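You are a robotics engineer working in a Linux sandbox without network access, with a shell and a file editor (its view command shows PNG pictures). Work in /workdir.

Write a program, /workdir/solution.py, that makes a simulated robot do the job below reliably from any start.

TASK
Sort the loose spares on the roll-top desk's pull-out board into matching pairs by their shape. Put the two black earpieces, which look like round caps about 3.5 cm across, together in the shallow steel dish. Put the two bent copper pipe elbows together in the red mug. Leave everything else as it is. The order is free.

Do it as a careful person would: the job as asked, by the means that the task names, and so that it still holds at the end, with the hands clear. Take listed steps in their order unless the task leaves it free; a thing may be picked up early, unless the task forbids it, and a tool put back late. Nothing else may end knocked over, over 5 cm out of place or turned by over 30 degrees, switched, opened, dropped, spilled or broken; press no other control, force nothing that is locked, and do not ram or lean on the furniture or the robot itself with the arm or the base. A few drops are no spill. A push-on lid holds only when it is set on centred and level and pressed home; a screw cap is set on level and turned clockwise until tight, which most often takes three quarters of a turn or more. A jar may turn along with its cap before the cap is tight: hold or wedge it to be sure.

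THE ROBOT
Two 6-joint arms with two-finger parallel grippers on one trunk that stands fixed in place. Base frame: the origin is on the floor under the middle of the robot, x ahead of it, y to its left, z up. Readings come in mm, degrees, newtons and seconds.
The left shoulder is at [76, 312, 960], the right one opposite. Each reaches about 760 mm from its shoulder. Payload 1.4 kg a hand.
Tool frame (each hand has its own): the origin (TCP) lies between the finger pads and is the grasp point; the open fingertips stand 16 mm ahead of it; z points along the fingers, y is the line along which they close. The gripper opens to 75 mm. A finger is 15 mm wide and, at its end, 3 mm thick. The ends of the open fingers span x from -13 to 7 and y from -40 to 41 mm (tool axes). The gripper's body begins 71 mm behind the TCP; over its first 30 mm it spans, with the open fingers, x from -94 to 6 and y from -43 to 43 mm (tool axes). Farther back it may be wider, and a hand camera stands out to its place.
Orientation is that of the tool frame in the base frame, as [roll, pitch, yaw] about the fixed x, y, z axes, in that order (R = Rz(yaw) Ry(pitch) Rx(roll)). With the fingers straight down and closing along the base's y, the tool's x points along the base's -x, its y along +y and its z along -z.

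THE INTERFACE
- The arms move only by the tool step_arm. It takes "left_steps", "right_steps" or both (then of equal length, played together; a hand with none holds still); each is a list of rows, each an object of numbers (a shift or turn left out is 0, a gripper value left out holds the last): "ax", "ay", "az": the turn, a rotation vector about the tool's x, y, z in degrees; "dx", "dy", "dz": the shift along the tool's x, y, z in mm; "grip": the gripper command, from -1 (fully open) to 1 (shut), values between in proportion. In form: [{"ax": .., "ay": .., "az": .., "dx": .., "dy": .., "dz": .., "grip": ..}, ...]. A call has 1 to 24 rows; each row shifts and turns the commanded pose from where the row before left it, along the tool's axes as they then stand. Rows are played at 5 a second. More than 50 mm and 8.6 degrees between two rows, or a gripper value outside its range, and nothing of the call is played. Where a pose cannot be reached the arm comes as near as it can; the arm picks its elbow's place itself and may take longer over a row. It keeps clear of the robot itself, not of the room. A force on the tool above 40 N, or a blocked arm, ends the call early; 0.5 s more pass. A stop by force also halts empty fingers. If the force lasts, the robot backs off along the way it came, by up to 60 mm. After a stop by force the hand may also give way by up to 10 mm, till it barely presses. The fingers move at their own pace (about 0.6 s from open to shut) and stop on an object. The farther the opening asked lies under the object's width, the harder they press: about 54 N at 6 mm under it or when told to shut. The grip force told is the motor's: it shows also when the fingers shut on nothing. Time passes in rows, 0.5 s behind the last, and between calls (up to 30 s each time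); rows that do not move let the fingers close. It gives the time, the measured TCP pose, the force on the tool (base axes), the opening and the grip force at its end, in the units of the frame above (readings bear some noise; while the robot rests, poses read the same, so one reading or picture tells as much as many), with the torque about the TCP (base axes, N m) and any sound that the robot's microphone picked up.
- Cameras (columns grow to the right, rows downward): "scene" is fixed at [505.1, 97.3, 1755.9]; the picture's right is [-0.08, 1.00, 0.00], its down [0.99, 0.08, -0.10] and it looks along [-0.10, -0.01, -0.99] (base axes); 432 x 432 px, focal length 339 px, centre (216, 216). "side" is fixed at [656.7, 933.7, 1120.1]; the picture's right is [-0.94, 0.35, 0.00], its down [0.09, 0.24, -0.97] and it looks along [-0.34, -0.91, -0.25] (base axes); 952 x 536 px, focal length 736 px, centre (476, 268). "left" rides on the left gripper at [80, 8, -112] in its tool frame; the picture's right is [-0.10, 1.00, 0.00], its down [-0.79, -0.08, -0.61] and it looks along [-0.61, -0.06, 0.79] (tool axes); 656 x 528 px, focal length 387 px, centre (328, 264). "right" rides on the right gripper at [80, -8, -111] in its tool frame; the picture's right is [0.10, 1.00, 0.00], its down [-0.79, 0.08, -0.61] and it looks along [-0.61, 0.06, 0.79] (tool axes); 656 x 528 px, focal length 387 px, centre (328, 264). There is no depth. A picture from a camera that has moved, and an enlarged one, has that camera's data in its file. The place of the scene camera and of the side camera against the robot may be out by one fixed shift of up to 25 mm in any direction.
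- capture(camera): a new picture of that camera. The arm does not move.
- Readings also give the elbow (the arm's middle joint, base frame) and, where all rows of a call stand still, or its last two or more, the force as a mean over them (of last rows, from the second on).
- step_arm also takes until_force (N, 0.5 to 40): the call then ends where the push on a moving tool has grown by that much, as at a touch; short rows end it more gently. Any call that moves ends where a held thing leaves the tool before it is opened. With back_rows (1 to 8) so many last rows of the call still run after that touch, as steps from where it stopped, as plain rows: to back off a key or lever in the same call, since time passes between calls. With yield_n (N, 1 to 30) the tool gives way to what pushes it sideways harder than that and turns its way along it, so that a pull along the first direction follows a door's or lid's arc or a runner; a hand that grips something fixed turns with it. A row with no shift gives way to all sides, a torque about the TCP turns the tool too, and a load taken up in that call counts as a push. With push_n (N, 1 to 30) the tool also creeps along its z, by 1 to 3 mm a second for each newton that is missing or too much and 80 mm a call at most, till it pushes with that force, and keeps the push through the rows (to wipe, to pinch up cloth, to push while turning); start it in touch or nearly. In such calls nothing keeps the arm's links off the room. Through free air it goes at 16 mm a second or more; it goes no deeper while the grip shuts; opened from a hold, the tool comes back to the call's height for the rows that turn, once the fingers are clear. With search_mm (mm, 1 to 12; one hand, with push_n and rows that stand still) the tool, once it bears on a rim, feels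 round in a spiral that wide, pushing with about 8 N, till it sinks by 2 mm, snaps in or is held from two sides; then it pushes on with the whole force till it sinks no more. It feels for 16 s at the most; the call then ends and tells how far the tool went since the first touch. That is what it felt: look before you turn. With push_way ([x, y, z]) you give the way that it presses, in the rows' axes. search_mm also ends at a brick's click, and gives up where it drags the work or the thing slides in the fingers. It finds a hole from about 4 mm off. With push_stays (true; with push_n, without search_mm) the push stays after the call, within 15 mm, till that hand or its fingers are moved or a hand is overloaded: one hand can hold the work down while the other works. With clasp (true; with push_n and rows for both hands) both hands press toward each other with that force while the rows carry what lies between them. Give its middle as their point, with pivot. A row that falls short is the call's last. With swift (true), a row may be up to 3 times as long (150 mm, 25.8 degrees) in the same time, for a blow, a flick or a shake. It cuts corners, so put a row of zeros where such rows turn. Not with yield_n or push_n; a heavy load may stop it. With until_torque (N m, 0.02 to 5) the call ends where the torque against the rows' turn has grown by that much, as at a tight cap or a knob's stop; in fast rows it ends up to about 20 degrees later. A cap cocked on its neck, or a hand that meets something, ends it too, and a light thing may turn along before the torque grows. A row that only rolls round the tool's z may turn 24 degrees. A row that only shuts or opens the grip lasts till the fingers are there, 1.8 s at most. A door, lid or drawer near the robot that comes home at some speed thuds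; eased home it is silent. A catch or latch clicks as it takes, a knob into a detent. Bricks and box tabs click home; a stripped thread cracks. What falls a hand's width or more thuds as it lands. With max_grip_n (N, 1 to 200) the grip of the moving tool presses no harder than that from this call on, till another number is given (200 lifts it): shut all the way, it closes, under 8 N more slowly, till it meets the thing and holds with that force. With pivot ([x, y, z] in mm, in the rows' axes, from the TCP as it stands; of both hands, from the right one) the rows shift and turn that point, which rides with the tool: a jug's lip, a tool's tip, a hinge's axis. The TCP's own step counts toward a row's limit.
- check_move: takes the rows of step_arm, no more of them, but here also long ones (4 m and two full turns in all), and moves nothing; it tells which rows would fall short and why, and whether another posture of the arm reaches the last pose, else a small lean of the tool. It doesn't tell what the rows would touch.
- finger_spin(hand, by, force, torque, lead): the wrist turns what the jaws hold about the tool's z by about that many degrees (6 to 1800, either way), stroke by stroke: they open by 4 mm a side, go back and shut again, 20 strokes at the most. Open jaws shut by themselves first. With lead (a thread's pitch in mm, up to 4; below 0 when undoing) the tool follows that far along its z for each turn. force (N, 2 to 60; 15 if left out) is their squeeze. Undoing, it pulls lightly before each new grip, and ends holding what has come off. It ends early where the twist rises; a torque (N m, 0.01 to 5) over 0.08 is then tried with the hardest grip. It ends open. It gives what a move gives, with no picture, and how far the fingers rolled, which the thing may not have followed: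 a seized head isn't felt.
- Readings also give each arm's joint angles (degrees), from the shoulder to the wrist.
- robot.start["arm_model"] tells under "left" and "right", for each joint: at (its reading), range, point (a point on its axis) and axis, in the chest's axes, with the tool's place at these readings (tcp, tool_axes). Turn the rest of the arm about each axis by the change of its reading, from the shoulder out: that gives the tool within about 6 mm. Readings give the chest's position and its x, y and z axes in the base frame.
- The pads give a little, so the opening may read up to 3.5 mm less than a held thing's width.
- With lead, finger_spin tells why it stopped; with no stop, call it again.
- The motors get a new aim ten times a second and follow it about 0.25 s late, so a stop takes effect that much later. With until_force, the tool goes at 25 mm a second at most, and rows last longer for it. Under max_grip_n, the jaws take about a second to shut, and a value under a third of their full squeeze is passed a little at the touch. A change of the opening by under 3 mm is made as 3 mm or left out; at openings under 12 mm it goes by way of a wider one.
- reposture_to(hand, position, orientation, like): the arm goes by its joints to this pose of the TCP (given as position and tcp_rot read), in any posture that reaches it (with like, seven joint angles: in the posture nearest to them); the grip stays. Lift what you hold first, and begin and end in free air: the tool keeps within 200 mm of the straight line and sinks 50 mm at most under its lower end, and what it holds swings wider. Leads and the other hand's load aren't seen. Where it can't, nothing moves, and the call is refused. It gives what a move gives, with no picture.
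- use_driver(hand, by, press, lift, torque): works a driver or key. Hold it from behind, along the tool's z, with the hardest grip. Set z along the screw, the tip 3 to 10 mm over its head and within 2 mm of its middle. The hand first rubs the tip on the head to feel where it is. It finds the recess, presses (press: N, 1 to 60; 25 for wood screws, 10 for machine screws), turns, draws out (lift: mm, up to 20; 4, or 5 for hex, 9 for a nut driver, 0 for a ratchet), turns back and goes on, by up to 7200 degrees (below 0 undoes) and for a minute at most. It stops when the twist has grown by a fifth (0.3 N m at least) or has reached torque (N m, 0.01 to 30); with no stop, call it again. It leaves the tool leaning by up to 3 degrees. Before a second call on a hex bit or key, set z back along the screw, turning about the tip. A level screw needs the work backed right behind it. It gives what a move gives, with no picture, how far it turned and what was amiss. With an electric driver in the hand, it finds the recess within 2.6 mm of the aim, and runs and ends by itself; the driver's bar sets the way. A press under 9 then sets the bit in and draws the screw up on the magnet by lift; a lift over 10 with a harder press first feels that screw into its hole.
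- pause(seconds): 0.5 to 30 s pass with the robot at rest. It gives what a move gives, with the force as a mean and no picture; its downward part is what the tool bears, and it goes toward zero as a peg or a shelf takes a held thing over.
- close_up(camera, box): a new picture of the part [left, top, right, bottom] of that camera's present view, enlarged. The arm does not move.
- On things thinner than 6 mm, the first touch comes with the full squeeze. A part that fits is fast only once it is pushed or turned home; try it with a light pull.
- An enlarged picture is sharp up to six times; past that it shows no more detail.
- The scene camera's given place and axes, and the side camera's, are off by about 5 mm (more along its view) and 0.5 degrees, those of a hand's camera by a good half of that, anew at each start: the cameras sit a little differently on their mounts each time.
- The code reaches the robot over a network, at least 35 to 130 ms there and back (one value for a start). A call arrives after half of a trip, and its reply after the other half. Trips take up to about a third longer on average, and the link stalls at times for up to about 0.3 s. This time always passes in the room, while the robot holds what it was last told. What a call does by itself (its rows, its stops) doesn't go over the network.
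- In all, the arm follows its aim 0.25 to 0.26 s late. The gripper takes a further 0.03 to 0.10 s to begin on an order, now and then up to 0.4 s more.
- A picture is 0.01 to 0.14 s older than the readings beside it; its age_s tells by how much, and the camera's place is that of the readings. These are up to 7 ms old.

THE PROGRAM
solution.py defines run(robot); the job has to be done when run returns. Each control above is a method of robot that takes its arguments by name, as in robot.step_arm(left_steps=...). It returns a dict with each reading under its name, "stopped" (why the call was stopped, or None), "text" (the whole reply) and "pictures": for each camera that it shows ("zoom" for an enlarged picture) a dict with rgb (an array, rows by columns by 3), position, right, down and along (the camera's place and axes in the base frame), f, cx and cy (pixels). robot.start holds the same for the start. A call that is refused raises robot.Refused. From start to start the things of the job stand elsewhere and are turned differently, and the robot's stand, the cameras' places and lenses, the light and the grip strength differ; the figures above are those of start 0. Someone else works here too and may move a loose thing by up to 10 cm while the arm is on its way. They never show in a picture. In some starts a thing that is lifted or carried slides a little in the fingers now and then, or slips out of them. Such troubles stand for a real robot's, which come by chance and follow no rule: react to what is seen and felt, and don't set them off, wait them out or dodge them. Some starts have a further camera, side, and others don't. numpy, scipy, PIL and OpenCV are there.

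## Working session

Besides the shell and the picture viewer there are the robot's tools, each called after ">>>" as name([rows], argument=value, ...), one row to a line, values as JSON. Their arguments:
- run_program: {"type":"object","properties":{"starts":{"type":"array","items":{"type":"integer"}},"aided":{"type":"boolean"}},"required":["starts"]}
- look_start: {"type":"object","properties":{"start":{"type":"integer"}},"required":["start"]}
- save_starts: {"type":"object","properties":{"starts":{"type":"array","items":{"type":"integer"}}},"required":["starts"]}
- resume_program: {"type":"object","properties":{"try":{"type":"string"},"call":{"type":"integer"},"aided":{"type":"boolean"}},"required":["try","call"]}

Start 0 reads:
t: 0.0
left_position: [248.4, 478.9, 1020.9]
left_tcp_rot: [179.7, 0.0, -179.9]
left_force: [0.9, 0.5, 0.4]
left_torque: [0.03, -0.01, -0.01]
left_width: 74.9
left_finger_force: 0.1
left_joint angles: [-37.4, 5.1, 0.0, 89.9, 84.8, 90.2, -37.3]
left_elbow: [95.0, 326.0, 1223.0]
right_position: [255.1, -97.7, 1021.9]
right_tcp_rot: [179.9, 0.3, -179.8]
right_force: [0.5, -1.2, 0.5]
right_torque: [-0.01, 0.0, 0.01]
right_width: 74.9
right_finger_force: 0.1
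right_joint angles: [40.3, 9.5, 0.0, 84.7, 85.5, 90.1, 40.1]
right_elbow: [107.8, -259.0, 1219.9]
chest position: [-0.0, 0.1, 960.0]
chest axes: [[1.0, 0.0, 0.0], [0.0, 1.0, 0.0], [0.0, 0.0, 1.0]]
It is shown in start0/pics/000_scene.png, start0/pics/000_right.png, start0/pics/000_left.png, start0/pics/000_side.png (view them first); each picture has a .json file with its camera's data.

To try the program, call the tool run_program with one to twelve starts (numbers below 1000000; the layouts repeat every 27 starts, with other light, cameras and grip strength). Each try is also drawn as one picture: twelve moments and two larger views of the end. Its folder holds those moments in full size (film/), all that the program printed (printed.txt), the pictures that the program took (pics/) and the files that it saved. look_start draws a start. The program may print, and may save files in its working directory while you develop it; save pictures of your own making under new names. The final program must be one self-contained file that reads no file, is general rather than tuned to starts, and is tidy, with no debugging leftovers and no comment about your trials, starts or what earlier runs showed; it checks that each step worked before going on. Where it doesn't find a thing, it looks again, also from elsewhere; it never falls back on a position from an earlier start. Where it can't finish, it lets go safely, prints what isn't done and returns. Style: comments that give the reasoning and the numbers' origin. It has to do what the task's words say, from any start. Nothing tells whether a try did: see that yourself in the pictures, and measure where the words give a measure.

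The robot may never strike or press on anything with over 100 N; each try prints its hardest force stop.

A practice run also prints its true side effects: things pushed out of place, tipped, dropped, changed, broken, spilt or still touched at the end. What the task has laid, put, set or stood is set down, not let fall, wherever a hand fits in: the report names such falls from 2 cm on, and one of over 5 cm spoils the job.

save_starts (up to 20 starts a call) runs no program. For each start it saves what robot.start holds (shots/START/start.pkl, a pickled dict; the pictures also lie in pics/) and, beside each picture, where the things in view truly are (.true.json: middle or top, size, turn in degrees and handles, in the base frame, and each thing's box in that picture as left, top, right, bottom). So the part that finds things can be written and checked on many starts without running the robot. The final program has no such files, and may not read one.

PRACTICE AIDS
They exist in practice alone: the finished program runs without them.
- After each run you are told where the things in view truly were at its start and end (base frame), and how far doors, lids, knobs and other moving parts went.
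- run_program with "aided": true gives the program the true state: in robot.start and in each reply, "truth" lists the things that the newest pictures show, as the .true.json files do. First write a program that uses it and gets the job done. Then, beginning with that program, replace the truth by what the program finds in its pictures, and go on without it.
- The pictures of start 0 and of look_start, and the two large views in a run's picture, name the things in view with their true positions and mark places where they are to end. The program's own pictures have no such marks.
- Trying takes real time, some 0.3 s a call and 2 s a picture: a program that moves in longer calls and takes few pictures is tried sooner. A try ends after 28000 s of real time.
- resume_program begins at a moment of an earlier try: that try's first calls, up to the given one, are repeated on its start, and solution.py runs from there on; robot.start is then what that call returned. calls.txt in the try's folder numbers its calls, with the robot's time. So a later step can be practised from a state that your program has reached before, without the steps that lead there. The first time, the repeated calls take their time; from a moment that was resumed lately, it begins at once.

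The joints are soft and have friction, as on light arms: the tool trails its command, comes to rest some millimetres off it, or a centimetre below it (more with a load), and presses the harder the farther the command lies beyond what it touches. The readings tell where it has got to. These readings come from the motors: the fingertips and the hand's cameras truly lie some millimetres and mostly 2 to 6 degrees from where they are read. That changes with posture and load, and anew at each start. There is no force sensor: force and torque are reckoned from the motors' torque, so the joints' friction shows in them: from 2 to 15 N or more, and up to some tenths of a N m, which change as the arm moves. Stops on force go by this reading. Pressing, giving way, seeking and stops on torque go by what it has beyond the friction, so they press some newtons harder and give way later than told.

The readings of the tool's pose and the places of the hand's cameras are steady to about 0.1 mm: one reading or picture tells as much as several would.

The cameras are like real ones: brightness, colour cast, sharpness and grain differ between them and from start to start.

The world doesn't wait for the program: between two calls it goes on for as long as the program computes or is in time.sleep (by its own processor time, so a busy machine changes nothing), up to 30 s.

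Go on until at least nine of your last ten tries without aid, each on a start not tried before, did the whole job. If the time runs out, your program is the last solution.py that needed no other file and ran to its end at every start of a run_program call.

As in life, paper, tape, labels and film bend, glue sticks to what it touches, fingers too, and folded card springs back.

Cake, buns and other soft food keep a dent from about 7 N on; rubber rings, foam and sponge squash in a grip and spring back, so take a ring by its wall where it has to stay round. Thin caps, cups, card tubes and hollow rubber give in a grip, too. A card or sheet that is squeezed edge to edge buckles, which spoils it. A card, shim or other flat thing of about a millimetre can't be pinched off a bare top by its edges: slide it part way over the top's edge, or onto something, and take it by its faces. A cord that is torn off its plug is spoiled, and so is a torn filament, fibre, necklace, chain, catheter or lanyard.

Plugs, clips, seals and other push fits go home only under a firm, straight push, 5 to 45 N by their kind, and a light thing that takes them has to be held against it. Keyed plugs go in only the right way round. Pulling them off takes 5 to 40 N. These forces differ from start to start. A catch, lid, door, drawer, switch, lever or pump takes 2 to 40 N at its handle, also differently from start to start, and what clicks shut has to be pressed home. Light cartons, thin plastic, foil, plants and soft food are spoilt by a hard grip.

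```bash
cd /workdir; ls -laR . | head -50; for f in start0/pics/*.json; do echo $f; cat $f; echo; done; nproc; free -g; python3 -V
```

```text
.:
total 16
drwxr-xr-x  4 agent agent 4096 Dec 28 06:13 .
drwxr-xr-x 22 root  root  4096 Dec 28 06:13 ..
drwxr-xr-x  2 agent agent 4096 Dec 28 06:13 pics
drwxr-xr-x  3 agent agent 4096 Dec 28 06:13 start0

./pics:
total 8
drwxr-xr-x 2 agent agent 4096 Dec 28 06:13 .
drwxr-xr-x 4 agent agent 4096 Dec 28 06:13 ..

./start0:
total 12
drwxr-xr-x 3 agent agent 4096 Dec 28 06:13 .
drwxr-xr-x 4 agent agent 4096 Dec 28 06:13 ..
drwxr-xr-x 2 agent agent 4096 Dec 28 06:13 pics

./start0/pics:
total 2112
drwxr-xr-x 2 agent agent   4096 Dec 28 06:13 .
drwxr-xr-x 3 agent agent   4096 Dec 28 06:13 ..
-rw-r--r-- 1 agent agent    196 Jan  1  1970 000_left.json
-rw-r--r-- 1 agent agent 495476 Jan  1  1970 000_left.png
-rw-r--r-- 1 agent agent    196 Jan  1  1970 000_right.json
-rw-r--r-- 1 agent agent 479832 Jan  1  1970 000_right.png
-rw-r--r-- 1 agent agent    195 Jan  1  1970 000_scene.json
-rw-r--r-- 1 agent agent 344539 Jan  1  1970 000_scene.png
-rw-r--r-- 1 agent agent    196 Jan  1  1970 000_side.json
-rw-r--r-- 1 agent agent 807407 Jan  1  1970 000_side.png
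start0/pics/000_left.json
{"position": [168.5, 485.5, 1132.5], "right": [0.0962, 0.9954, 0.0045], "down": [0.7873, -0.0788, 0.6115], "along": [0.609, -0.0553, -0.7913], "f": 387.0, "cx": 328.0, "cy": 264.0, "age_s": 0.025}
start0/pics/000_right.json
{"position": [174.3, -106.4, 1132.6], "right": [-0.1002, 0.995, 0.0009], "down": [0.7839, 0.0784, 0.6159], "along": [0.6127, 0.0625, -0.7878], "f": 387.0, "cx": 328.0, "cy": 264.0, "age_s": 0.037}
start0/pics/000_scene.json
{"position": [505.1, 97.3, 1755.9], "right": [-0.0803, 0.9968, 0.0], "down": [0.9913, 0.0799, -0.1044], "along": [-0.1041, -0.0084, -0.9945], "f": 338.7, "cx": 216.0, "cy": 216.0, "age_s": 0.079}
start0/pics/000_side.json
{"position": [656.7, 933.7, 1120.1], "right": [-0.9355, 0.3533, 0.0], "down": [0.0892, 0.2361, -0.9676], "along": [-0.3418, -0.9052, -0.2524], "f": 736.3, "cx": 476.0, "cy": 268.0, "age_s": 0.093}
2
               total        used        free      shared  buff/cache   available
Mem:               3           0           3           0           0           3
Swap:              0           0           0
Python 3.13.15
```

View /workdir/start0/pics/000_scene.png

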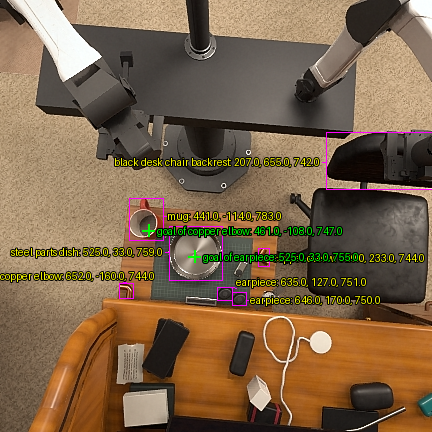

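View /workdir/start0/pics/000_right.png

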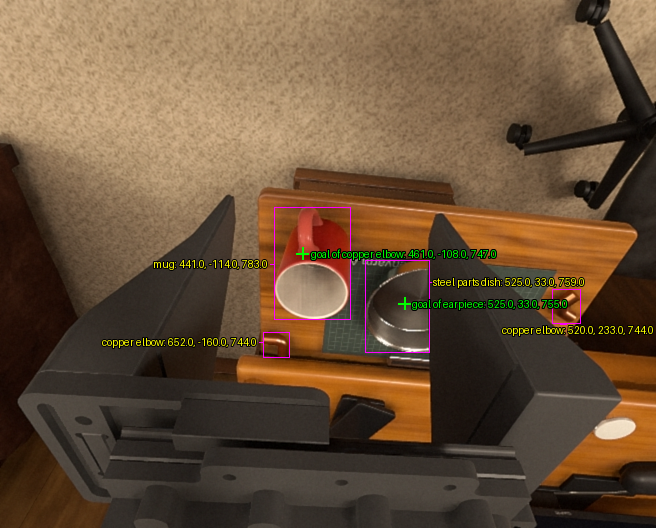

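View /workdir/start0/pics/000_left.png

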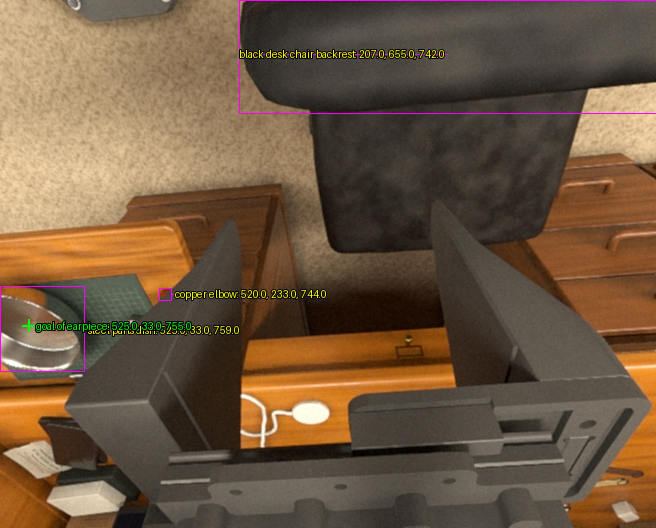

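View /workdir/start0/pics/000_side.png

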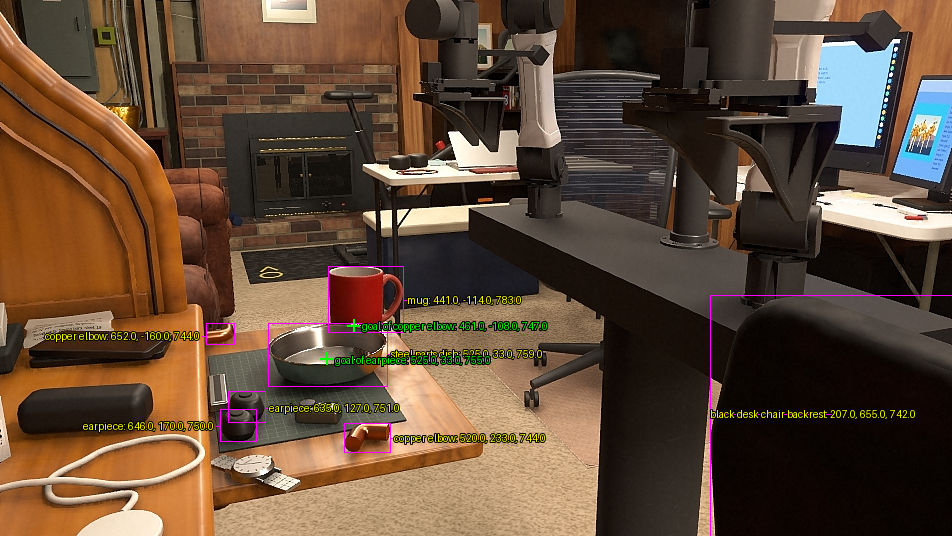

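>>> save_starts(starts=[0,1,2,3,4,5,6,7,8,9,10,11,12,13,14,15,16,17,18,19])

```text
shots/0: start.pkl, pics/000_scene.true.json, pics/000_right.true.json, pics/000_left.true.json, pics/000_side.true.json
shots/1: start.pkl, pics/000_scene.true.json, pics/000_right.true.json, pics/000_left.true.json, pics/000_side.true.json
shots/2: start.pkl, pics/000_scene.true.json, pics/000_right.true.json, pics/000_left.true.json, pics/000_side.true.json
shots/3: start.pkl, pics/000_scene.true.json, pics/000_right.true.json, pics/000_left.true.json, pics/000_side.true.json
shots/4: start.pkl, pics/000_scene.true.json, pics/000_right.true.json, pics/000_left.true.json, pics/000_side.true.json
shots/5: start.pkl, pics/000_scene.true.json, pics/000_right.true.json, pics/000_left.true.json, pics/000_side.true.json
shots/6: start.pkl, pics/000_scene.true.json, pics/000_right.true.json, pics/000_left.true.json, pics/000_side.true.json
shots/7: start.pkl, pics/000_scene.true.json, pics/000_right.true.json, pics/000_left.true.json, pics/000_side.true.json
shots/8: start.pkl, pics/000_scene.true.json, pics/000_right.true.json, pics/000_left.true.json, pics/000_side.true.json
shots/9: start.pkl, pics/000_scene.true.json, pics/000_right.true.json, pics/000_left.true.json, pics/000_side.true.json
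shots/10: start.pkl, pics/000_scene.true.json, pics/000_right.true.json, pics/000_left.true.json, pics/000_side.true.json
shots/11: start.pkl, pics/000_scene.true.json, pics/000_right.true.json, pics/000_left.true.json, pics/000_side.true.json
shots/12: start.pkl, pics/000_scene.true.json, pics/000_right.true.json, pics/000_left.true.json, pics/000_side.true.json
shots/13: start.pkl, pics/000_scene.true.json, pics/000_right.true.json, pics/000_left.true.json, pics/000_side.true.json
shots/14: start.pkl, pics/000_scene.true.json, pics/000_right.true.json, pics/000_left.true.json, pics/000_side.true.json
shots/15: start.pkl, pics/000_scene.true.json, pics/000_right.true.json, pics/000_left.true.json, pics/000_side.true.json
shots/16: start.pkl, pics/000_scene.true.json, pics/000_right.true.json, pics/000_left.true.json, pics/000_side.true.json
shots/17: start.pkl, pics/000_scene.true.json, pics/000_right.true.json, pics/000_left.true.json, pics/000_side.true.json
shots/18: start.pkl, pics/000_scene.true.json, pics/000_right.true.json, pics/000_left.true.json, pics/000_side.true.json
shots/19: start.pkl, pics/000_scene.true.json, pics/000_right.true.json, pics/000_left.true.json, pics/000_side.true.json
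```

```bash
cd /workdir; ls -R shots/0 shots/1; cat shots/0/pics/000_scene.true.json; echo; cat shots/0/pics/000_side.true.json; python3 -c "
import pickle
d=pickle.load(open('shots/0/start.pkl','rb'))
for k,v in d.items():
    if k=='pictures':
        for c,p in v.items(): print(c,{a:(b if a!='rgb' else b.shape) for a,b in p.items()})
    else: print(k,repr(v))
"; pip list 2>/dev/null
```

```text
shots/0:
pics
start.pkl

shots/0/pics:
000_left.json
000_left.png
000_left.true.json
000_right.json
000_right.png
000_right.true.json
000_scene.json
000_scene.png
000_scene.true.json
000_side.json
000_side.png
000_side.true.json

shots/1:
pics
start.pkl

shots/1/pics:
000_left.json
000_left.png
000_left.true.json
000_right.json
000_right.png
000_right.true.json
000_scene.json
000_scene.png
000_scene.true.json
000_side.json
000_side.png
000_side.true.json
{"time_s": 0.0, "things": [{"name": "earpiece", "centre": [646.0, 170.0, 750.0], "size": [34.0, 44.0, 24.0], "yaw": -150.0, "tilt": 0, "foot_top_z": [738.0, 762.0], "box": [232, 292, 246, 305]}, {"name": "steel parts dish", "centre": [525.0, 33.0, 759.0], "size": [150.0, 146.0, 42.0], "yaw": -180.0, "tilt": 0, "foot_top_z": [738.0, 780.0], "box": [169, 226, 222, 280]}, {"name": "earpiece", "centre": [635.0, 127.0, 751.0], "size": [36.0, 46.0, 25.0], "yaw": -150.0, "tilt": 0, "foot_top_z": [738.0, 763.0], "box": [217, 287, 232, 300]}, {"name": "copper elbow", "centre": [520.0, 233.0, 744.0], "size": [39.0, 39.0, 18.0], "yaw": -28.0, "tilt": 0, "foot_top_z": [735.0, 753.0], "box": [258, 248, 269, 266]}, {"name": "mug", "centre": [441.0, -114.0, 783.0], "size": [116.0, 78.0, 95.0], "yaw": -168.0, "tilt": 3, "foot_top_z": [732.0, 835.0], "handles": [[389.0, -125.0, 789.0]], "box": [129, 198, 163, 240]}, {"name": "copper elbow",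 "centre": [652.0, -160.0, 744.0], "size": [39.0, 39.0, 18.0], "yaw": 179.0, "tilt": 0, "foot_top_z": [735.0, 753.0], "box": [119, 283, 133, 298]}, {"name": "black desk chair backrest", "centre": [207.0, 655.0, 742.0], "moves": "turns", "axis": [0.0, -1.0, 0.0], "pivot": [310.0, 655.0, 410.0], "now": -0.0, "shut_open": [0.0, 18.0], "box": [326, 132, 432, 189]}]}
{"time_s": 0.0, "things": [{"name": "earpiece", "centre": [646.0, 170.0, 750.0], "size": [34.0, 44.0, 24.0], "yaw": -150.0, "tilt": 0, "foot_top_z": [738.0, 762.0], "box": [220, 409, 256, 441]}, {"name": "steel parts dish", "centre": [525.0, 33.0, 759.0], "size": [150.0, 146.0, 42.0], "yaw": -180.0, "tilt": 0, "foot_top_z": [738.0, 780.0], "box": [268, 323, 387, 386]}, {"name": "earpiece", "centre": [635.0, 127.0, 751.0], "size": [36.0, 46.0, 25.0], "yaw": -150.0, "tilt": 0, "foot_top_z": [738.0, 763.0], "box": [228, 391, 265, 422]}, {"name": "copper elbow", "centre": [520.0, 233.0, 744.0], "size": [39.0, 39.0, 18.0], "yaw": -28.0, "tilt": 0, "foot_top_z": [735.0, 753.0], "box": [344, 423, 390, 452]}, {"name": "mug", "centre": [441.0, -114.0, 783.0], "size": [116.0, 78.0, 95.0], "yaw": -168.0, "tilt": 3, "foot_top_z": [732.0, 835.0], "handles": [[389.0, -125.0, 789.0]], "box": [328, 266, 403, 332]}, {"name": "copper elbow", "centre": [652.0, -160.0, 744.0], "size": [39.0, 39.0, 18.0], "yaw": 179.0, "tilt": 0, "foot_top_z": [735.0, 753.0], "box": [206, 323, 234, 344]}, {"name": "black desk chair backrest", "centre": [207.0, 655.0, 742.0], "moves": "turns", "axis": [0.0, -1.0, 0.0], "pivot": [310.0, 655.0, 410.0], "now": -0.0, "shut_open": [0.0, 18.0], "box": [710, 295, 952, 536]}]}stopped None
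text 't: 0.0\nleft_position: [248.4, 478.9, 1020.9]\nleft_tcp_rot: [179.7, 0.0, -179.9]\nleft_force: [0.9, 0.5, 0.4]\nleft_torque: [0.03, -0.01, -0.01]\nleft_width: 74.9\nleft_finger_force: 0.1\nleft_joint angles: [-37.4, 5.1, 0.0, 89.9, 84.8, 90.2, -37.3]\nleft_elbow: [95.0, 326.0, 1223.0]\nright_position: [255.1, -97.7, 1021.9]\nright_tcp_rot: [179.9, 0.3, -179.8]\nright_force: [0.5, -1.2, 0.5]\nright_torque: [-0.01, 0.0, 0.01]\nright_width: 74.9\nright_finger_force: 0.1\nright_joint angles: [40.3, 9.5, 0.0, 84.7, 85.5, 90.1, 40.1]\nright_elbow: [107.8, -259.0, 1219.9]\nchest position: [-0.0, 0.1, 960.0]\nchest axes: [[1.0, 0.0, 0.0], [0.0, 1.0, 0.0], [0.0, 0.0, 1.0]]'
t 0.0
left_position [248.4, 478.9, 1020.9]
left_tcp_rot [179.7, 0.0, -179.9]
left_force [0.9, 0.5, 0.4]
left_torque [0.03, -0.01, -0.01]
left_width 74.9
left_finger_force 0.1
left_joint angles [-37.4, 5.1, 0.0, 89.9, 84.8, 90.2, -37.3]
left_elbow [95.0, 326.0, 1223.0]
right_position [255.1, -97.7, 1021.9]
right_tcp_rot [179.9, 0.3, -179.8]
right_force [0.5, -1.2, 0.5]
right_torque [-0.01, 0.0, 0.01]
right_width 74.9
right_finger_force 0.1
right_joint angles [40.3, 9.5, 0.0, 84.7, 85.5, 90.1, 40.1]
right_elbow [107.8, -259.0, 1219.9]
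chest position [-0.0, 0.1, 960.0]
chest axes [[1.0, 0.0, 0.0], [0.0, 1.0, 0.0], [0.0, 0.0, 1.0]]
scene {'position': array([ 505.1,   97.3, 1755.9]), 'right': array([-0.0803,  0.9968,  0.    ]), 'down': array([ 0.9913,  0.0799, -0.1044]), 'along': array([-0.1041, -0.0084, -0.9945]), 'f': 338.7, 'cx': 216.0, 'cy': 216.0, 'age_s': 0.079, 'rgb': (432, 432, 3)}
right {'position': array([ 174.3, -106.4, 1132.6]), 'right': array([-1.002e-01,  9.950e-01,  9.000e-04]), 'down': array([0.7839, 0.0784, 0.6159]), 'along': array([ 0.6127,  0.0625, -0.7878]), 'f': 387.0, 'cx': 328.0, 'cy': 264.0, 'age_s': 0.037, 'rgb': (528, 656, 3)}
left {'position': array([ 168.5,  485.5, 1132.5]), 'right': array([0.0962, 0.9954, 0.0045]), 'down': array([ 0.7873, -0.0788,  0.6115]), 'along': array([ 0.609 , -0.0553, -0.7913]), 'f': 387.0, 'cx': 328.0, 'cy': 264.0, 'age_s': 0.025, 'rgb': (528, 656, 3)}
side {'position': array([ 656.7,  933.7, 1120.1]), 'right': array([-0.9355,  0.3533,  0.    ]), 'down': array([ 0.0892,  0.2361, -0.9676]), 'along': array([-0.3418, -0.9052, -0.2524]), 'f': 736.3, 'cx': 476.0, 'cy': 268.0, 'age_s': 0.093, 'rgb': (536, 952, 3)}
arm_model {'left': {'at': [-37.42, 5.09, 0.0, 89.94, 84.77, 90.25, -37.34], 'range': [[-148.0, 173.0], [-88.0, 118.0], [0.0, 0.0], [2.0, 175.0], [-88.0, 88.0], [2.0, 178.0], [-118.0, 118.0]], 'point': [[60.0, 300.0, -40.9], [75.9, 312.1, 0.0], [75.9, 312.1, 0.0], [94.5, 326.4, 263.0], [292.5, 477.9, 301.2], [324.1, 502.0, 227.4], [292.7, 478.2, 191.9]], 'axis': [[0.0, 0.0, -1.0], [-0.6076, 0.7942, 0.0], [0.0, 0.0, 0.0], [-0.6076, 0.7942, 0.0], [-0.6076, 0.7942, 0.0], [0.7942, 0.6076, 0.0034], [-0.0001, -0.0055, 1.0]], 'slides': [False, False, False, False, False, False, False], 'tcp': [248.7, 478.9, 60.9], 'tool_axes': [[-1.0, -0.0014, -0.0001], [-0.0014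, 1.0, 0.0055], [0.0001, 0.0055, -1.0]]}, 'right': {'at': [40.29, 9.47, 0.0, 84.71, 85.52, 90.09, 40.14], 'range': [[-148.0, 173.0], [-88.0, 118.0], [0.0, 0.0], [2.0, 175.0], [-88.0, 88.0], [2.0, 178.0], [-118.0, 118.0]], 'point': [[60.0, -300.0, -40.9], [75.2, -287.0, 0.0], [75.2, -287.0, 0.0], [108.4, -259.0, 260.4], [298.1, -98.1, 302.4], [328.5, -72.4, 228.6], [298.6, -97.8, 193.1]], 'axis': [[0.0, 0.0, 1.0], [-0.6467, 0.7628, 0.0], [0.0, 0.0, 0.0], [-0.6467, 0.7628, 0.0], [-0.6467, 0.7628, 0.0], [-0.7628, -0.6467, -0.0052], [0.005, 0.0021, -1.0]], 'slides': [False, False, False, False, False, False, False], 'tcp': [255.2, -97.7, 61.9], 'tool_axes': [[-1.0, -0.0027, -0.005], [-0.0027, 1.0, 0.0021], [0.005, 0.0021, -1.0]]}}
```

>>> save_starts(starts=[20,21,22,23,24,25,26,27,28,29,30,31,32,33,34,35,36,37,38,39])

```text
shots/20: start.pkl, pics/000_scene.true.json, pics/000_right.true.json, pics/000_left.true.json, pics/000_side.true.json
shots/21: start.pkl, pics/000_scene.true.json, pics/000_right.true.json, pics/000_left.true.json, pics/000_side.true.json
shots/22: start.pkl, pics/000_scene.true.json, pics/000_right.true.json, pics/000_left.true.json, pics/000_side.true.json
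shots/23: start.pkl, pics/000_scene.true.json, pics/000_right.true.json, pics/000_left.true.json, pics/000_side.true.json
shots/24: start.pkl, pics/000_scene.true.json, pics/000_right.true.json, pics/000_left.true.json, pics/000_side.true.json
shots/25: start.pkl, pics/000_scene.true.json, pics/000_right.true.json, pics/000_left.true.json, pics/000_side.true.json
shots/26: start.pkl, pics/000_scene.true.json, pics/000_right.true.json, pics/000_left.true.json, pics/000_side.true.json
shots/27: start.pkl, pics/000_scene.true.json, pics/000_right.true.json, pics/000_left.true.json, pics/000_side.true.json
shots/28: start.pkl, pics/000_scene.true.json, pics/000_right.true.json, pics/000_left.true.json, pics/000_side.true.json
shots/29: start.pkl, pics/000_scene.true.json, pics/000_right.true.json, pics/000_left.true.json, pics/000_side.true.json
shots/30: start.pkl, pics/000_scene.true.json, pics/000_right.true.json, pics/000_left.true.json, pics/000_side.true.json
shots/31: start.pkl, pics/000_scene.true.json, pics/000_right.true.json, pics/000_left.true.json, pics/000_side.true.json
shots/32: start.pkl, pics/000_scene.true.json, pics/000_right.true.json, pics/000_left.true.json, pics/000_side.true.json
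shots/33: start.pkl, pics/000_scene.true.json, pics/000_right.true.json, pics/000_left.true.json, pics/000_side.true.json
shots/34: start.pkl, pics/000_scene.true.json, pics/000_right.true.json, pics/000_left.true.json, pics/000_side.true.json
shots/35: start.pkl, pics/000_scene.true.json, pics/000_right.true.json, pics/000_left.true.json, pics/000_side.true.json
shots/36: start.pkl, pics/000_scene.true.json, pics/000_right.true.json, pics/000_left.true.json, pics/000_side.true.json
shots/37: start.pkl, pics/000_scene.true.json, pics/000_right.true.json, pics/000_left.true.json, pics/000_side.true.json
shots/38: start.pkl, pics/000_scene.true.json, pics/000_right.true.json, pics/000_left.true.json, pics/000_side.true.json
shots/39: start.pkl, pics/000_scene.true.json, pics/000_right.true.json, pics/000_left.true.json, pics/000_side.true.json
```

```bash
cd /workdir; mkdir -p v; cat > mont.py <<'E'
import pickle,numpy as np,cv2,sys
def load(s): return pickle.load(open(f'shots/{s}/start.pkl','rb'))
ims=[load(s)['pictures']['scene']['rgb'] for s in range(1,13)]
m=np.vstack([np.hstack(ims[i*4:i*4+4]) for i in range(3)])
cv2.imwrite('v/m1.png',m[:,:,::-1])
ims=[load(s)['pictures']['side']['rgb'] for s in [1,2,3,4,9,11]]
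print([i.shape for i in ims])
m=np.vstack([np.hstack(ims[i*2:i*2+2]) for i in range(3)])
cv2.imwrite('v/m2.png',m[:,:,::-1])
E
python3 mont.py
```

```text
[(536, 952, 3), (536, 952, 3), (536, 952, 3), (536, 952, 3), (536, 952, 3), (536, 952, 3)]
```

View /workdir/v/m1.png

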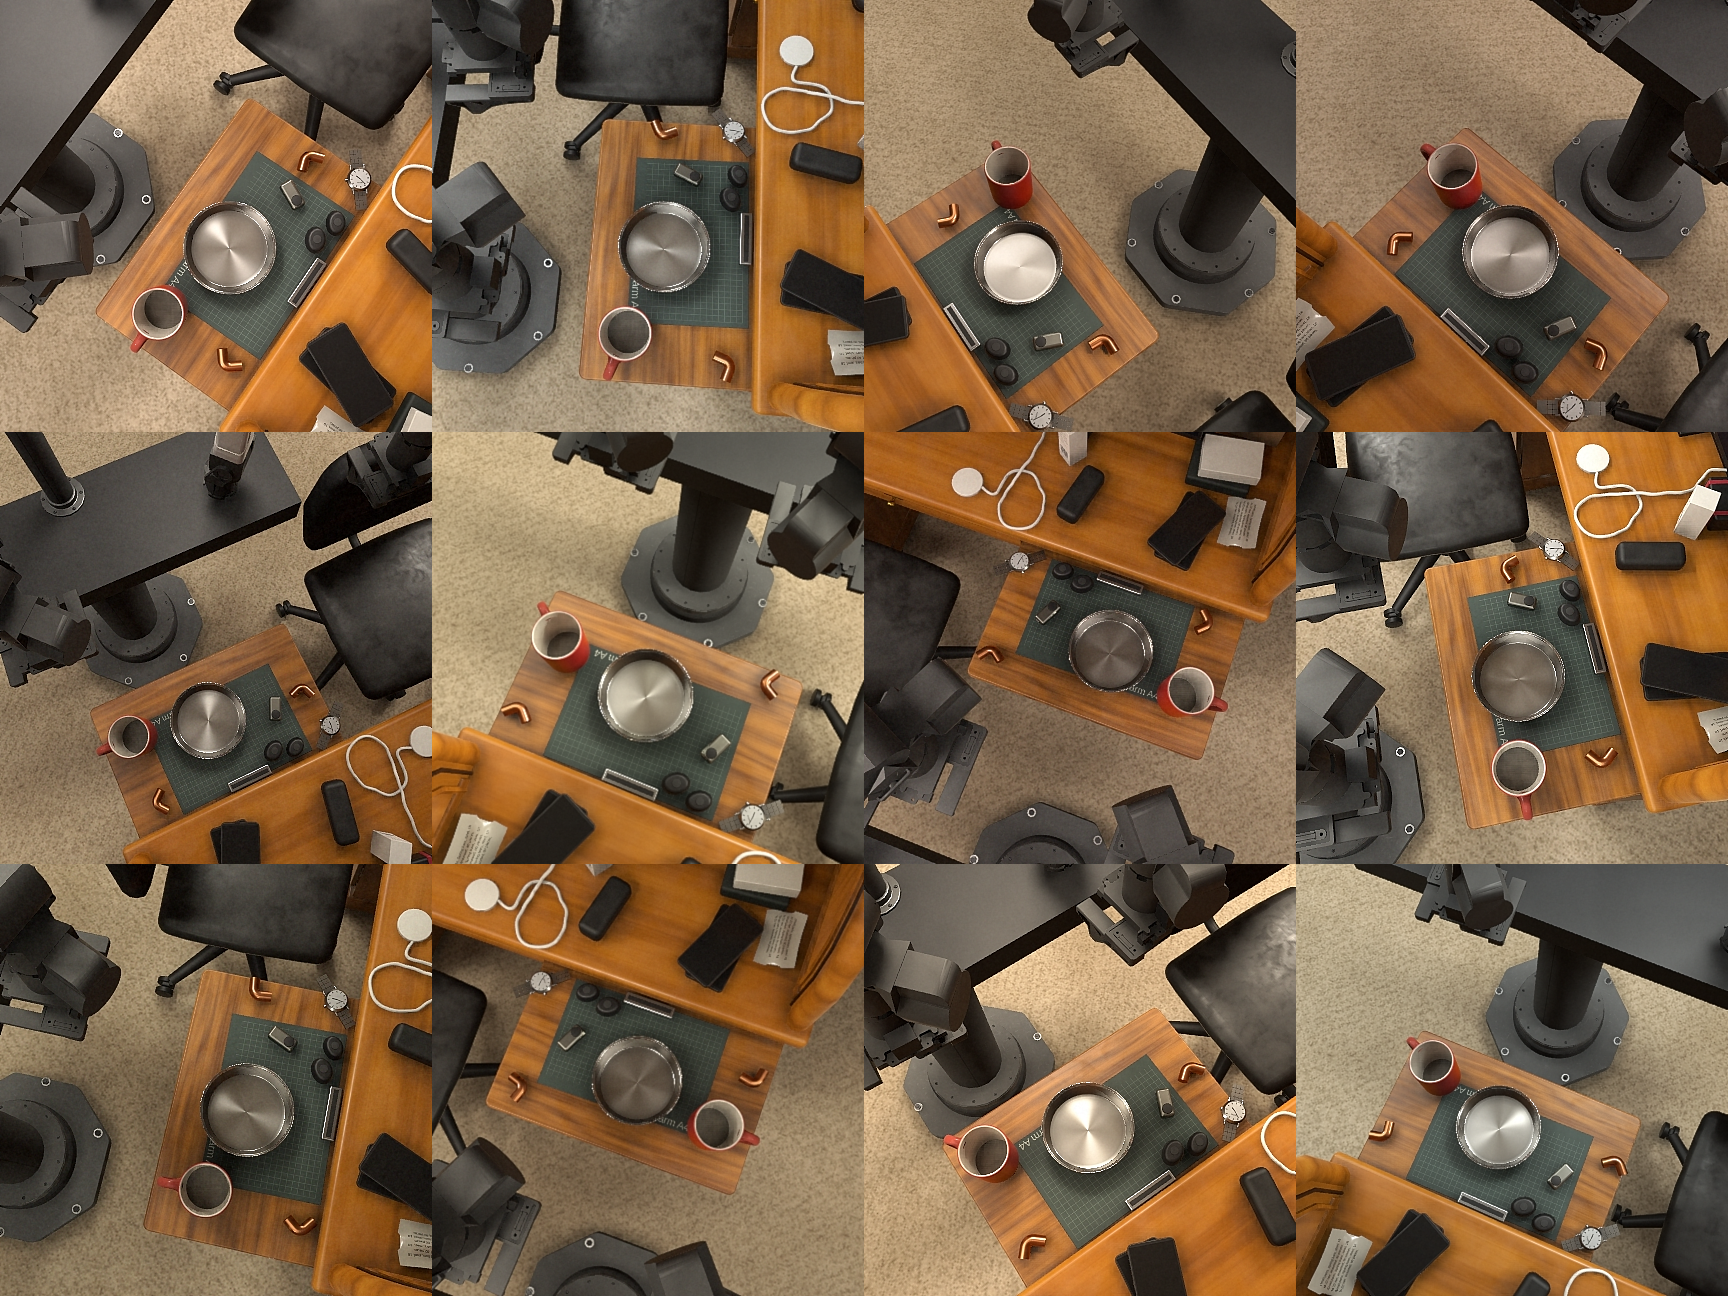

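View /workdir/v/m2.png

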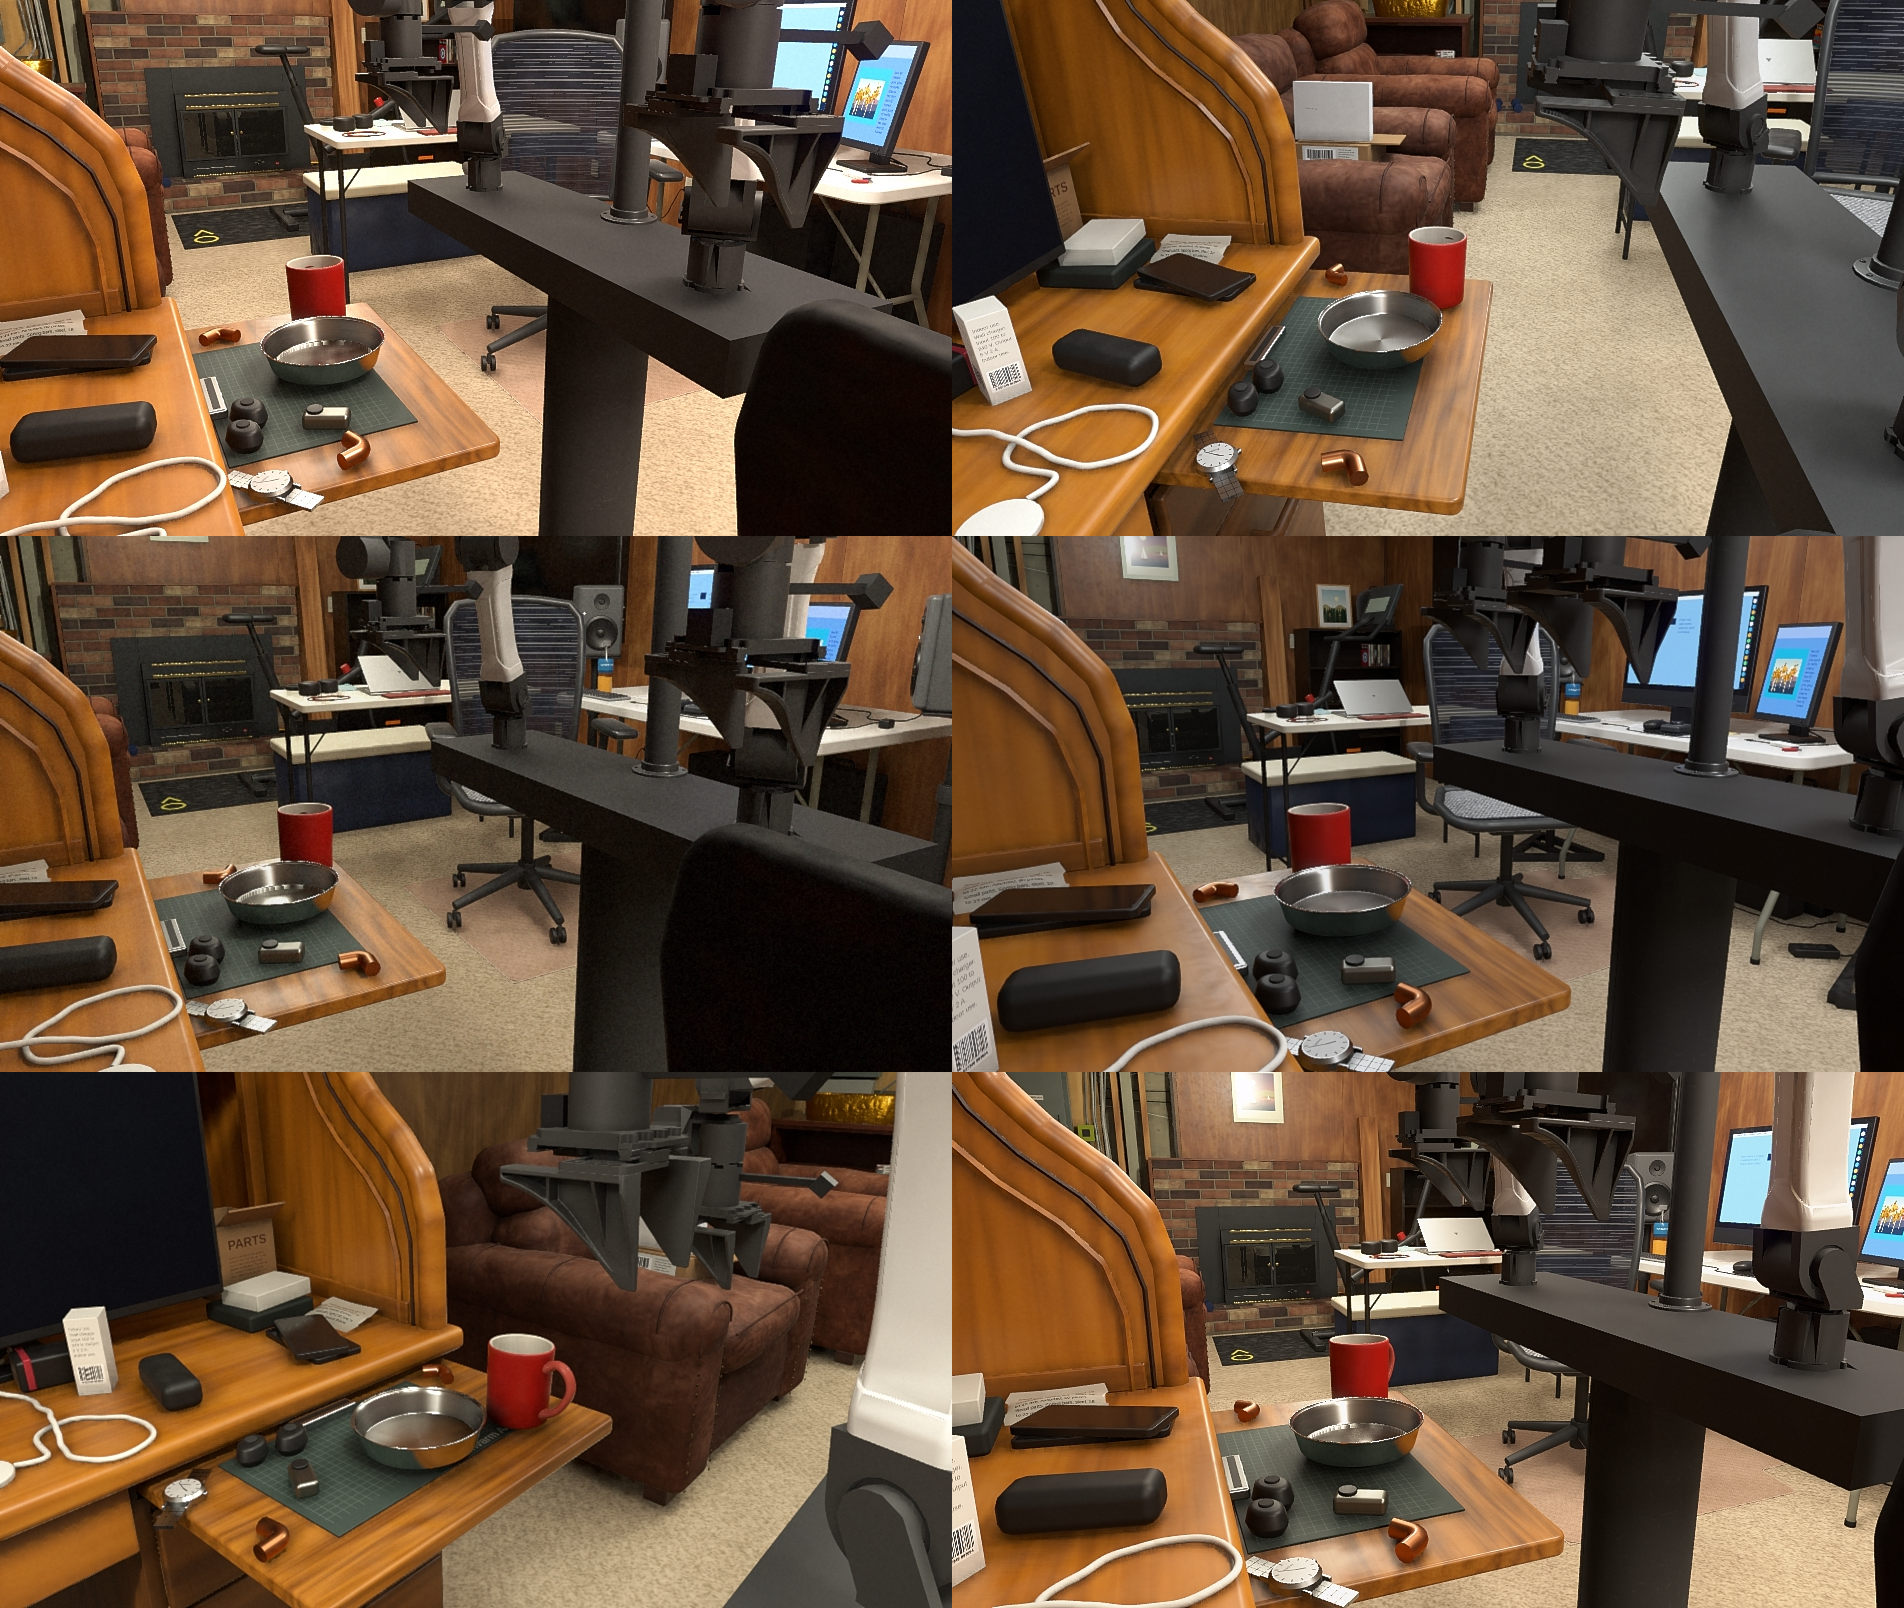

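```bash
cd /workdir; cat > solution.py <<'E'
import numpy as np, pickle
def proj(p,P):
    d=np.array(P,float)-p['position']
    z=d@p['along']
    return np.array([p['cx']+p['f']*(d@p['right'])/z,p['cy']+p['f']*(d@p['down'])/z]),z
def run(robot):
    s=robot.start
    T={}
    for t in s['truth']: T.setdefault(t['name'],[]).append(t)
    print(s['truth'])
    def zoom(cam,P,half):
        p=s['pictures'][cam]
        uv,z=proj(p,P); h=half*p['f']/z
        r=robot.close_up(camera=cam,box=[int(uv[0]-h),int(uv[1]-h),int(uv[0]+h),int(uv[1]+h)])
        q=r['pictures']['zoom']
        print(cam,P,half,list(r.keys()),r['text'],q['rgb'].shape,q['f'],q['cx'],q['cy'],q['along'])
    zoom('scene',T['steel parts dish'][0]['centre'],280)
    zoom('scene',T['earpiece'][0]['centre'],80)
    zoom('scene',T['mug'][0]['centre'],80)
    zoom('scene',T['copper elbow'][0]['centre'],70)
    zoom('side',T['earpiece'][0]['centre'],80)
    zoom('side',T['mug'][0]['centre'],80)
    zoom('side',np.array(s['right_position'])+[40,0,60],130)
    zoom('side',np.array(s['left_position'])+[40,0,60],130)
    r=robot.capture(camera='right'); print(r.keys(), r['text'])
    r=robot.check_move(right_steps=[{'dx':-380,'dy':200,'dz':260}]); print(r)
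    r=robot.step_arm(right_steps=[{'dx':-30,'grip':0.5}]*3); print({k:v for k,v in r.items() if k not in('pictures','truth')}, list(r['pictures']))
E
```

```text
(no output)
```

>>> run_program(starts=[2], aided=true)

```text
start 2: the program crashed; ended at 1 s after 7 calls; force stops 0; side effects: none; picture: runs/003_start2/film.png
truly, at the start (base frame, mm): earpiece middle [647.0, 170.0, 750.0], turned -150.0 degrees; steel parts dish middle [525.0, 32.0, 759.0], turned 180.0 degrees; earpiece middle [635.0, 127.0, 751.0], turned -150.0 degrees; copper elbow middle [513.0, 251.0, 744.0], turned -66.0 degrees; mug middle [469.0, -126.0, 783.0], turned -110.0 degrees; copper elbow middle [632.0, -151.0, 744.0], turned 71.0 degrees; case opener middle [560.0, 167.0, 747.0], turned 155.0 degrees; work mat middle [570.0, 55.0, 736.0], turned -179.0 degrees
truly, at the end (base frame, mm): earpiece middle [647.0, 170.0, 750.0], turned -150.0 degrees; steel parts dish middle [525.0, 32.0, 759.0], turned 180.0 degrees; earpiece middle [635.0, 127.0, 751.0], turned -150.0 degrees; copper elbow middle [513.0, 251.0, 744.0], turned -66.0 degrees; mug middle [469.0, -126.0, 783.0], turned -110.0 degrees; copper elbow middle [632.0, -151.0, 744.0], turned 71.0 degrees; case opener middle [560.0, 167.0, 747.0], turned 155.0 degrees; work mat middle [570.0, 55.0, 736.0], turned -179.0 degrees
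'size': [39.0, 39.0, 18.0], 'yaw': 71.0, 'tilt': 0, 'foot_top_z': [735.0, 753.0]}, {'name': 'case opener', 'centre': [560.0, 167.0, 747.0], 'size': [50.0, 24.0, 18.0], 'yaw': 155.0, 'tilt': 0, 'foot_top_z': [738.0, 756.0]}, {'name': 'work mat', 'centre': [570.0, 55.0, 736.0], 'size': [200.0, 290.0, 3.0], 'yaw': -179.0, 'tilt': 0, 'foot_top_z': [735.0, 738.0]}]
scene [525.0, 32.0, 759.0] 280 ['stopped', 'text', '1.29 times; it has an f, cx and cy of its own', 'truth', 'pictures'] 1.29 times; it has an f, cx and cy of its own (432, 432, 3) 686.0 201.8 174.6 [-0.0162  0.2498 -0.9682]
scene [647.0, 170.0, 750.0] 80 ['stopped', 'text', '4.75 times; it has an f, cx and cy of its own', 'truth', 'pictures'] 4.75 times; it has an f, cx and cy of its own (432, 432, 3) 2517.9 -185.1 403.5 [-0.0162  0.2498 -0.9682]
scene [469.0, -126.0, 783.0] 80 ['stopped', 'text', '4.19 times; it has an f, cx and cy of its own', 'truth', 'pictures'] 4.19 times; it has an f, cx and cy of its own (432, 432, 3) 2224.6 343.9 -312.5 [-0.0162  0.2498 -0.9682]
scene [513.0, 251.0, 744.0] 70 ['stopped', 'text', '5.61 times; it has an f, cx and cy of its own', 'truth', 'pictures'] 5.61 times; it has an f, cx and cy of its own (432, 432, 3) 2975.7 151.5 695.7 [-0.0162  0.2498 -0.9682]
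side [647.0, 170.0, 750.0] 80 ['stopped', 'text', '3.57 times; it has an f, cx and cy of its own', 'truth', 'pictures'] 3.57 times; it has an f, cx and cy of its own (536, 952, 3) 2386.7 1144.2 -246.6 [ 0.133  -0.8995 -0.4162]
side [469.0, -126.0, 783.0] 80 ['stopped', 'text', '4.74 times; it has an f, cx and cy of its own', 'truth', 'pictures'] 4.74 times; it has an f, cx and cy of its own (536, 952, 3) 3168.2 409.6 227.7 [ 0.133  -0.8995 -0.4162]
Traceback (most recent call last):
  File "solution.py", line 23, in run
    zoom('side',np.array(s['right_position'])+[40,0,60],130)
    ~~~~^^^^^^^^^^^^^^^^^^^^^^^^^^^^^^^^^^^^^^^^^^^^^^^^^^^^
  File "solution.py", line 14, in zoom
    r=robot.close_up(camera=cam,box=[int(uv[0]-h),int(uv[1]-h),int(uv[0]+h),int(uv[1]+h)])
Refused: -51 is not a number from 0 to 536
```

```bash
cd /workdir; ls runs/003_start2 runs/003_start2/pics; cat runs/003_start2/calls.txt | cut -c1-200; python3 -c "
import cv2,glob,numpy as np
f=sorted(glob.glob('runs/003_start2/pics/*zoom*.png'))
I=[cv2.imread(x) for x in f]
a=np.hstack(I[:4]); b=np.hstack(I[4:6])[:,:1728]
cv2.imwrite('v/a.png',np.vstack([a,b]))
"
```

```text
runs/003_start2:
calls.txt
film
film.png
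pics
printed.txt
solution.py

runs/003_start2/pics:
000_left.json
000_left.png
000_right.json
000_right.png
000_scene.json
000_scene.png
000_side.json
000_side.png
001_zoom.json
001_zoom.png
002_zoom.json
002_zoom.png
003_zoom.json
003_zoom.png
004_zoom.json
004_zoom.png
005_zoom.json
005_zoom.png
006_zoom.json
006_zoom.png
1 0.1 s close_up
2 0.2 s close_up
3 0.3 s close_up
4 0.4 s close_up
5 0.5 s close_up
6 0.6 s close_up
```

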